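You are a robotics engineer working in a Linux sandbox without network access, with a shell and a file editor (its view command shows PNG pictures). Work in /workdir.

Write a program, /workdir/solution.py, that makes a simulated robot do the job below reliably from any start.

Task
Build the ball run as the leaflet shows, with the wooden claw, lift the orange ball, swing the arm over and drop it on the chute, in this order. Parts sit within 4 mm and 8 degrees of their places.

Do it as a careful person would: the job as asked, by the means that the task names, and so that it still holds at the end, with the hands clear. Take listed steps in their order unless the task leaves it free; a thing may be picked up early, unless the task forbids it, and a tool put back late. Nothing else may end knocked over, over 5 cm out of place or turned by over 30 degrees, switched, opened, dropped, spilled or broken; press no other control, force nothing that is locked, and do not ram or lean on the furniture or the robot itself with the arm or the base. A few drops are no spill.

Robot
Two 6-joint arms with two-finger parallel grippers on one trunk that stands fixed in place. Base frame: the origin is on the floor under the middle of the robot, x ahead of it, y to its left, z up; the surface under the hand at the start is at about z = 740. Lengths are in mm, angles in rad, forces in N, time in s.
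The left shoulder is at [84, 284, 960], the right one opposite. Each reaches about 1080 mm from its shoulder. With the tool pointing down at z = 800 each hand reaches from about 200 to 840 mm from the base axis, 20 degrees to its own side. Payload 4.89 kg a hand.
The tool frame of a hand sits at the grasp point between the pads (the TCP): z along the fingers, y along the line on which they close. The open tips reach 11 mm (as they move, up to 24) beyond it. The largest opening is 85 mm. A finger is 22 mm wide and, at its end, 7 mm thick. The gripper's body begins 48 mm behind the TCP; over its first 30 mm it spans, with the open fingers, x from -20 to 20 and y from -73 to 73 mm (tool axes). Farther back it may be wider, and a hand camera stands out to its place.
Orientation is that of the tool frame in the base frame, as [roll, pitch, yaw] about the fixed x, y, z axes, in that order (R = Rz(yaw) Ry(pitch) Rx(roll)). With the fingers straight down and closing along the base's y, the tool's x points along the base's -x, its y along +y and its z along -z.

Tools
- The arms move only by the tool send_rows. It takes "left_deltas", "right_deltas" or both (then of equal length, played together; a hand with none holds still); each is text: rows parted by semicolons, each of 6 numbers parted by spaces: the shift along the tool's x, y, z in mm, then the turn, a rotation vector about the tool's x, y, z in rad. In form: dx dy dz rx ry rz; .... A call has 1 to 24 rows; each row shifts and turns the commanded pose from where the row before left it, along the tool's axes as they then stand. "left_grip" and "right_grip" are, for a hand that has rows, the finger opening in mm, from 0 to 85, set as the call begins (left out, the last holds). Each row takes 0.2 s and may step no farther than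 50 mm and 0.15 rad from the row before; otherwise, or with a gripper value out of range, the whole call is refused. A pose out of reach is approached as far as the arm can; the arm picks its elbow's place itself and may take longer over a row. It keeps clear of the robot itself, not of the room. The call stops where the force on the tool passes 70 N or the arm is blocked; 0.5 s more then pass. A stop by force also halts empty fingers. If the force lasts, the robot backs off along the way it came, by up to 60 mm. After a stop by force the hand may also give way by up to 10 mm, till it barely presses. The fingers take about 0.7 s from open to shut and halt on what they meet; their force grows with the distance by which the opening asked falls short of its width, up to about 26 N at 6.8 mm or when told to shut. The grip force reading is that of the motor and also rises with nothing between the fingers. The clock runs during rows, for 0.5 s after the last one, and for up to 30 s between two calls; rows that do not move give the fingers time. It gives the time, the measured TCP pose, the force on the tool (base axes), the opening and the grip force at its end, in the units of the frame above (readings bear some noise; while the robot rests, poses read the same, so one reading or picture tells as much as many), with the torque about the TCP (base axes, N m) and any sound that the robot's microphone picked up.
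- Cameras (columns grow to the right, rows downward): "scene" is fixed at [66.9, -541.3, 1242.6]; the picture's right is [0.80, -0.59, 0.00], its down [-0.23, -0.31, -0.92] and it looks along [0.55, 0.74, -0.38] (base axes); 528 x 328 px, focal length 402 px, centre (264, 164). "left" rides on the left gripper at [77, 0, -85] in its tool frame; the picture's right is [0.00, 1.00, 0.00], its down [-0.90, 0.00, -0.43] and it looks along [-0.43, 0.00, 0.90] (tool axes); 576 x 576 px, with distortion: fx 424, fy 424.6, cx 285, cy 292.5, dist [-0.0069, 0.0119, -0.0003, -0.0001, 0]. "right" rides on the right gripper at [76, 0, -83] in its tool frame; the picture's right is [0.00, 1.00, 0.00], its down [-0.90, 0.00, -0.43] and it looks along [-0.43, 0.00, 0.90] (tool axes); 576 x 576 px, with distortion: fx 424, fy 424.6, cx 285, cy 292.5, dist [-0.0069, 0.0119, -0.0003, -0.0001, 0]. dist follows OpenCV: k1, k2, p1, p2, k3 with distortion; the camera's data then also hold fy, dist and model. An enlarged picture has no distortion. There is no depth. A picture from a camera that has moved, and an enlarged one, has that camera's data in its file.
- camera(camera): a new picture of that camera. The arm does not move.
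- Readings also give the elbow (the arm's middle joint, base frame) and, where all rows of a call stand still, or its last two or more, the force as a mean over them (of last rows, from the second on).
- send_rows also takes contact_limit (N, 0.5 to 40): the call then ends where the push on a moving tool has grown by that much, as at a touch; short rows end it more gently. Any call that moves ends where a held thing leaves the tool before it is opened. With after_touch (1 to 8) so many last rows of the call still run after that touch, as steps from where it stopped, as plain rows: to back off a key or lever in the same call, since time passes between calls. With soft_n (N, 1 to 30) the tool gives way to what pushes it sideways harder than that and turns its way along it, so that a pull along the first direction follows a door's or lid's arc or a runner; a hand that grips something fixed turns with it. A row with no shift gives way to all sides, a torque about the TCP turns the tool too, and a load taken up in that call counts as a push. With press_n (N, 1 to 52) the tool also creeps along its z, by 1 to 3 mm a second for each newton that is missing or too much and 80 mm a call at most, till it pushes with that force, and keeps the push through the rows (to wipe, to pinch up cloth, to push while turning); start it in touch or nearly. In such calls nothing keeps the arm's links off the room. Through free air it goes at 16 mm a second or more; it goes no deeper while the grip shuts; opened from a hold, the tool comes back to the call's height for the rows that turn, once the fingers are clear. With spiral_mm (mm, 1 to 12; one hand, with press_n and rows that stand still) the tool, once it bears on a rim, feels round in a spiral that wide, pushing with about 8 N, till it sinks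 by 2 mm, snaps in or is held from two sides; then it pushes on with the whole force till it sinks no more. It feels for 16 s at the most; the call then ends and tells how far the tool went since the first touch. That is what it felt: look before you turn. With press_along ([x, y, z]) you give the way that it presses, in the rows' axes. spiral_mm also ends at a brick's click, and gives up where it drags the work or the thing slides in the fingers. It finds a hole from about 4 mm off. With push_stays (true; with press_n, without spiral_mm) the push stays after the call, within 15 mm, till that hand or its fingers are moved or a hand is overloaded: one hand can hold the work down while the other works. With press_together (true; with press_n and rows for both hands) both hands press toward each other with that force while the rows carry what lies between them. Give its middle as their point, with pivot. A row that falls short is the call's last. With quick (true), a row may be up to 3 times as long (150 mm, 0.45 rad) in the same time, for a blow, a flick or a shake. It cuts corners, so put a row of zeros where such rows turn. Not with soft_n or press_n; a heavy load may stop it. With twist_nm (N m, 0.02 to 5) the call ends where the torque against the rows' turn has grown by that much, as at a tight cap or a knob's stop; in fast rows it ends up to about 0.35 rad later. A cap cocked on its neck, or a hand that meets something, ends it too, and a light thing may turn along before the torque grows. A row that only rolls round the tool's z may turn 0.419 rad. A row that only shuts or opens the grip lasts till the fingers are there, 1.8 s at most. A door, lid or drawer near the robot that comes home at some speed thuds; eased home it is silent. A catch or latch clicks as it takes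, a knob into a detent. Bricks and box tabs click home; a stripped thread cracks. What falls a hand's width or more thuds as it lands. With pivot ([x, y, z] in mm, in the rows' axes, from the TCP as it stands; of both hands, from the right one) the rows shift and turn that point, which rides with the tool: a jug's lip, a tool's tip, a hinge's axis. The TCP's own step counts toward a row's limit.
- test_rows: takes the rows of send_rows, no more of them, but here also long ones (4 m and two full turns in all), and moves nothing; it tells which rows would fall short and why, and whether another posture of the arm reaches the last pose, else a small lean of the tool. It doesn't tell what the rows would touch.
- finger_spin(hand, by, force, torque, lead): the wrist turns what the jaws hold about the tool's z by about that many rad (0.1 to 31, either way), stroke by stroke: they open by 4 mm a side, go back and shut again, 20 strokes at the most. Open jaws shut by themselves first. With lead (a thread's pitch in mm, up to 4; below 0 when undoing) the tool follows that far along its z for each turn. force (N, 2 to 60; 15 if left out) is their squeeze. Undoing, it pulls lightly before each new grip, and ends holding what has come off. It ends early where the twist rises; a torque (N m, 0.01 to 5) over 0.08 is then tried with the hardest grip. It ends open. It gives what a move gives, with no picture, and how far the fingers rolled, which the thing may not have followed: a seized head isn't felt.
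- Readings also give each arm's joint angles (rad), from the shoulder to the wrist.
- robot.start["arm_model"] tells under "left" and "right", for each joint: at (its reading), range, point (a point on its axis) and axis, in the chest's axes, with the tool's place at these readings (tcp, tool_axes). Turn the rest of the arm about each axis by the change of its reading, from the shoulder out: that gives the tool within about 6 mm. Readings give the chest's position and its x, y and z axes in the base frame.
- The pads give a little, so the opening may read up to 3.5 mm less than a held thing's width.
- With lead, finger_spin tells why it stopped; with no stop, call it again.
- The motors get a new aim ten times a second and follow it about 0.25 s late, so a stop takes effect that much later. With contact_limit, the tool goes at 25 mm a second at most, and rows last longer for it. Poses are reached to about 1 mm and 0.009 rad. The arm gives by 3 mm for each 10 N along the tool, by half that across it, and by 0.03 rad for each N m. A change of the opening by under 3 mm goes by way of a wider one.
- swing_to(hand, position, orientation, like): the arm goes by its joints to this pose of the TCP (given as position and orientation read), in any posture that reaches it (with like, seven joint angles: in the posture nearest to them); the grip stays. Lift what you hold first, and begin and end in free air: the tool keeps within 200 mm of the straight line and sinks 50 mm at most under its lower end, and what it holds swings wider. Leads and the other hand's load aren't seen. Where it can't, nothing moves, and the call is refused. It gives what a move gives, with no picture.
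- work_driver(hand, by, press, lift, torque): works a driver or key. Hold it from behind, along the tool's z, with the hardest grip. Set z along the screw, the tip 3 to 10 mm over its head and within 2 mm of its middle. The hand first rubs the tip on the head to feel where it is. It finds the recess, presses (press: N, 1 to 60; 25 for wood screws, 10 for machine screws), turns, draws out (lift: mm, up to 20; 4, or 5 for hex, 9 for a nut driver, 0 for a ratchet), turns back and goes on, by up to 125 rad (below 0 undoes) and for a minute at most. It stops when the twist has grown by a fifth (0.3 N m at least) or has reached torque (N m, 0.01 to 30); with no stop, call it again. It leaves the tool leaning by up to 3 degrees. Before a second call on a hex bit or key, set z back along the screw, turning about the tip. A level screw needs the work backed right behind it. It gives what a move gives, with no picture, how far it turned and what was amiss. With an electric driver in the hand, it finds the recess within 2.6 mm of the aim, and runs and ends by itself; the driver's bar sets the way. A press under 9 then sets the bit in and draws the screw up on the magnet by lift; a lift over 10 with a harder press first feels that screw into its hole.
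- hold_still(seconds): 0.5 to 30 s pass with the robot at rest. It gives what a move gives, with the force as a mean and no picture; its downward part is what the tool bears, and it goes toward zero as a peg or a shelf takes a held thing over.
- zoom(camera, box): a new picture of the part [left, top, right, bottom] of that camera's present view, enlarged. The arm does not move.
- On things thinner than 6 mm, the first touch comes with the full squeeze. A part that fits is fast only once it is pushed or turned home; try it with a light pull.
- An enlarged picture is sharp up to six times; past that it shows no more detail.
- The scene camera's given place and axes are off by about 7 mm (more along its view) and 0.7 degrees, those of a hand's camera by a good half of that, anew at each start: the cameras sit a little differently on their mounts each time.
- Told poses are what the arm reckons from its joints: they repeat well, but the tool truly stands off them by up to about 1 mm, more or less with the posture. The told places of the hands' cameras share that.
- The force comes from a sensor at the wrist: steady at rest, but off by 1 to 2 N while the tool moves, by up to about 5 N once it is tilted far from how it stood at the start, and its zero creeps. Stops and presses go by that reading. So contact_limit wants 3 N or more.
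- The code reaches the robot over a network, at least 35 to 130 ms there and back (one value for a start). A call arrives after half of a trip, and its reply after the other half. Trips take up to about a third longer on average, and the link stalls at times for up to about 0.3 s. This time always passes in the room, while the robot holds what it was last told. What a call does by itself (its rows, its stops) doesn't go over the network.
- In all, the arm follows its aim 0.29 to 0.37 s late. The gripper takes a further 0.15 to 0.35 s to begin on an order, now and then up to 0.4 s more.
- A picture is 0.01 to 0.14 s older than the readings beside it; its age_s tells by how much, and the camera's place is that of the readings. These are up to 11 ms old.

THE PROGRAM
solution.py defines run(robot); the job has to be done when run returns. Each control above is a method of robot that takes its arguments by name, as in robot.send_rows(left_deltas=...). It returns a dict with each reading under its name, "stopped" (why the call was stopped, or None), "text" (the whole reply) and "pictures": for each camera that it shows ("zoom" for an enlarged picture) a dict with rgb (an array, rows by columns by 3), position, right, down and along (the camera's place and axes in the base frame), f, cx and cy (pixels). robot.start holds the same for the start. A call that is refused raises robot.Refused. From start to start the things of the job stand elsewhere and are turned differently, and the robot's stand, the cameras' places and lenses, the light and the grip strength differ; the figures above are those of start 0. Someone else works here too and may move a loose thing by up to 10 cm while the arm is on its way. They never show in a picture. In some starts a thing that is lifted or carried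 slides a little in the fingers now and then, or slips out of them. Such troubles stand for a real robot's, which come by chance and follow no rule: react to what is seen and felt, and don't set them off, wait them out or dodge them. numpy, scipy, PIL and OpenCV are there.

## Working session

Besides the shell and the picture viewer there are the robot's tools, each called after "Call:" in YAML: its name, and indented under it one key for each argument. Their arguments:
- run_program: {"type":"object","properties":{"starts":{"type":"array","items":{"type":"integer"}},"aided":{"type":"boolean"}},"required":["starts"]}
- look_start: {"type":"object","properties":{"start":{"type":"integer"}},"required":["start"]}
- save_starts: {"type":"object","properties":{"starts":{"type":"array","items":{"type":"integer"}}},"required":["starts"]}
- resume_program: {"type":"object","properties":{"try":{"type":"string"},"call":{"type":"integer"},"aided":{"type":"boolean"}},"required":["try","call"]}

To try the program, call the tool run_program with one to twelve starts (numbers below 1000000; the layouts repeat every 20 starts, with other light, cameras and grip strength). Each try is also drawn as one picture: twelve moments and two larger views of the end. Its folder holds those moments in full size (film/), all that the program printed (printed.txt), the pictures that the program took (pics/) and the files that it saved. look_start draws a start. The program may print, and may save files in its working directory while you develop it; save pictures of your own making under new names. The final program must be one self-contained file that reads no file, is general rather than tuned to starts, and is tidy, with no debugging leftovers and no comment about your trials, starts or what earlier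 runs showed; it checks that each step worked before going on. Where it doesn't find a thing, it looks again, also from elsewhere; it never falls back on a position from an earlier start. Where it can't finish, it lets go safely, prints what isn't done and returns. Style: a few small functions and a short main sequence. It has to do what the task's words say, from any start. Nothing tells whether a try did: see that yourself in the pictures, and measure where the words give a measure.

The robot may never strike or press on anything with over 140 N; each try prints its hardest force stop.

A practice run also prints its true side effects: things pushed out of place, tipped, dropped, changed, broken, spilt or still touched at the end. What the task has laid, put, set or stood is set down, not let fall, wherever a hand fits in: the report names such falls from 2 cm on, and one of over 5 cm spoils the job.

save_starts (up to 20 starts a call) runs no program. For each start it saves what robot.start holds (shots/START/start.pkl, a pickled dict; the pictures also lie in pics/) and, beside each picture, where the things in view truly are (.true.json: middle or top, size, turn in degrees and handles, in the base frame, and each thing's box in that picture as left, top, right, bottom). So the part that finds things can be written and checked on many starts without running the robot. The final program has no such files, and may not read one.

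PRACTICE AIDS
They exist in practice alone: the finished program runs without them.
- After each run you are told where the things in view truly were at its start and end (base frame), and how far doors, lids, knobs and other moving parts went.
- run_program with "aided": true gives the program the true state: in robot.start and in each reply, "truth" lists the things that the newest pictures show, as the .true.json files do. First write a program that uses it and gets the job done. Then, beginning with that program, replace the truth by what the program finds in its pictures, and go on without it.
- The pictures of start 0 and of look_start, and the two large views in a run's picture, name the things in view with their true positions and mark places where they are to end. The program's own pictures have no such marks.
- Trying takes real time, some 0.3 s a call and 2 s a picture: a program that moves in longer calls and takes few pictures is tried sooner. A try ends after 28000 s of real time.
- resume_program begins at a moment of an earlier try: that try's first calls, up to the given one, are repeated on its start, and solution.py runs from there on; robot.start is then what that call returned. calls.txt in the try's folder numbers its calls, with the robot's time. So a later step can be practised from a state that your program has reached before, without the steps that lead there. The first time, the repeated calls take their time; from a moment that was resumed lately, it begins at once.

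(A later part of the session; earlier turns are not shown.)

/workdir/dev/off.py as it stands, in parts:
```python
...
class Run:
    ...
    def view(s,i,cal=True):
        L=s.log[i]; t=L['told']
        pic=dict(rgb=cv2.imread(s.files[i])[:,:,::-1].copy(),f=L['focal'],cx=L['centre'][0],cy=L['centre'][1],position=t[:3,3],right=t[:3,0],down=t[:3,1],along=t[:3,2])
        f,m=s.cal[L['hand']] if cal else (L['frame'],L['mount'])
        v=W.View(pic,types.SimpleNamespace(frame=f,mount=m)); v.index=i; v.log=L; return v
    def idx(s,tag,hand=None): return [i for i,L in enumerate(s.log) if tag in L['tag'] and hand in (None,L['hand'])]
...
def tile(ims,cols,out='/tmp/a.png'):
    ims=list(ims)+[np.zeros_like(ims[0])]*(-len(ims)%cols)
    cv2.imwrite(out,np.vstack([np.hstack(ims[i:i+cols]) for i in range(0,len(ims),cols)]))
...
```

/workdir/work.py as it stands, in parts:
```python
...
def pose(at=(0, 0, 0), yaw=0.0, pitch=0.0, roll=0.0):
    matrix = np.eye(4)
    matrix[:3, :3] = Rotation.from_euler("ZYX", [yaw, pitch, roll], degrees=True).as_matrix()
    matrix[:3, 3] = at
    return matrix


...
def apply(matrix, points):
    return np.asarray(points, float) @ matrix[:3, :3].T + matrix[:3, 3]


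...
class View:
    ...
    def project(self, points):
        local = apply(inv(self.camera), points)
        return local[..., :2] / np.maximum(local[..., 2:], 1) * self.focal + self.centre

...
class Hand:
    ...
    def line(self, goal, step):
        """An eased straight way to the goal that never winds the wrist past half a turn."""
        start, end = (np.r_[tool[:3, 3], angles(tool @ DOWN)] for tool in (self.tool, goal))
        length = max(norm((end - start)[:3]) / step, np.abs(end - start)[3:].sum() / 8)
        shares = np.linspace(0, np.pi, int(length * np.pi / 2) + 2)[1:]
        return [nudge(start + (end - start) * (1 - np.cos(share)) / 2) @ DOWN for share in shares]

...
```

View /tmp/a.png

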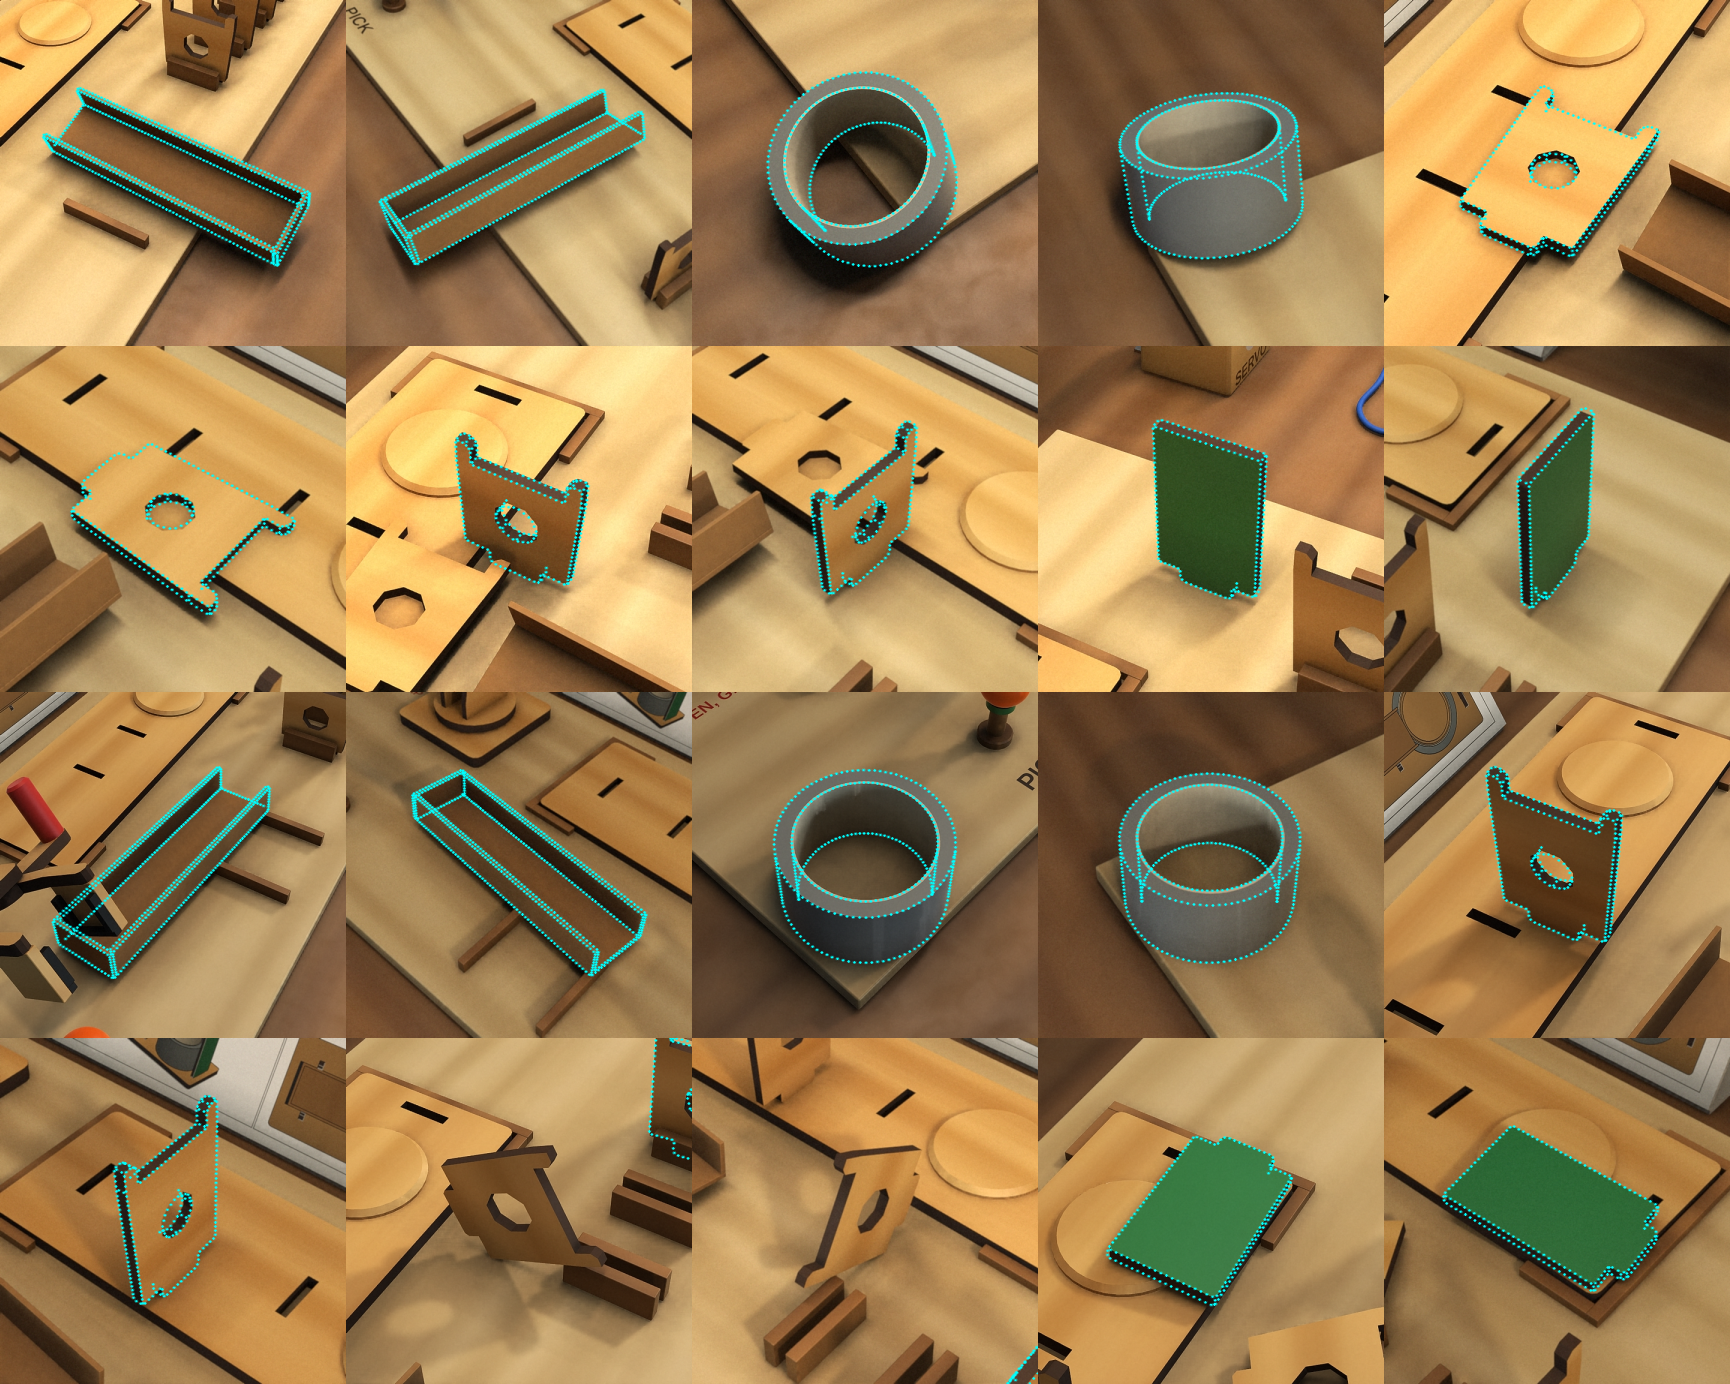

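```bash
cd /workdir && cat >> dev/off.py <<'EOF'
def ortho(v,T,xr,yr,sc,grid=10):
    xs=np.arange(xr[0],xr[1],1/sc);ys=np.arange(yr[1],yr[0],-1/sc)
    P=apply(T,np.stack([*np.meshgrid(xs,ys),np.zeros((len(ys),len(xs)))],-1)); uv=v.project(P).astype(np.float32)
    im=cv2.remap(v.rgb[:,:,::-1],uv[...,0],uv[...,1],cv2.INTER_CUBIC); im=(255*(im/255.)**0.7).astype(np.uint8); o=im.copy()
    X=range(int(np.ceil(xr[0]/grid))*grid,xr[1],grid);Y=range(int(np.ceil(yr[0]/grid))*grid,yr[1],grid)
    for x in X: u=int(round((x-xr[0])*sc));cv2.line(o,(u,0),(u,9999),(255,255,0),1)
    for y in Y: u=int(round((yr[1]-y)*sc));cv2.line(o,(0,u),(9999,u),(255,255,0),1)
    im=cv2.addWeighted(im,.7,o,.3,0)
    for x in X: cv2.putText(im,str(x),(int((x-xr[0])*sc)-8,10),0,.35,(0,255,255))
    for y in Y: cv2.putText(im,str(y),(0,int((yr[1]-y)*sc)+4),0,.35,(0,255,255))
    return im
def boxes(v,B,sc=1.5):
    im=cv2.resize(v.rgb[:,:,::-1],None,fx=sc,fy=sc,interpolation=cv2.INTER_CUBIC).copy()
    for lo,hi in B:
        C=np.array(list(product(*zip(lo,hi))),float); U=np.clip(v.project(C)*sc,-1e4,1e4).astype(int)
        for i in range(8):
            for b in (1,2,4):
                if not i&b: cv2.line(im,tuple(U[i].tolist()),tuple(U[i|b].tolist()),(255,255,0),1,cv2.LINE_AA)
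    return cv2.rotate(im,cv2.ROTATE_180)
EOF
cat > /tmp/p2.py <<'EOF'
import sys,time; sys.path.insert(0,'/workdir/dev')
from off import *
r=Run('runs/010_start47');q=Run('runs/010_start25')
a=ortho(r.view(r.idx('near backstop')[0]),pose((-27.8,-405.2,15.9),-176.2,4.5,87.1)@pose((0,3,-49.25),roll=90),(-55,55),(-5,105),5.236)[:576,:576]
b=ortho(q.view(q.idx('near tall')[0]),pose((-43.9,-266.8,12.5),1.5,-.6,90.5)@pose((0,3,-48.5),roll=90),(-55,55),(-5,105),5.236)[:576,:576]
B=[((-55,-450,0),(55,-130,9)),((-62,-457,0),(62,-420,6)),((-62,-160,0),(62,-123,6)),((-50,-50,0),(50,50,20)),((-30,-25,0),(30,25,125)),((-125,-15,100),(25,15,210)),((-190,-62,135),(-95,45,190)),((-187,-17,0),(-153,17,67))]+[((-180,y-9.5,0),(-130,y+9.5,12)) for y in (-380,-435,-490,-545)]+[((-190,y-3,0),(-120,y+3,10)) for y in (-190,-260)]
tile([a,b,boxes(r.view(r.idx('near short')[1]),B,1),boxes(r.view(r.idx('crane')[0]),B,1),boxes(r.view(r.idx('crane')[1]),B,1),boxes(r.view(r.idx('near chute')[1]),B,1)],3)
EOF
python /tmp/p2.py
```

```text
(no output)
```

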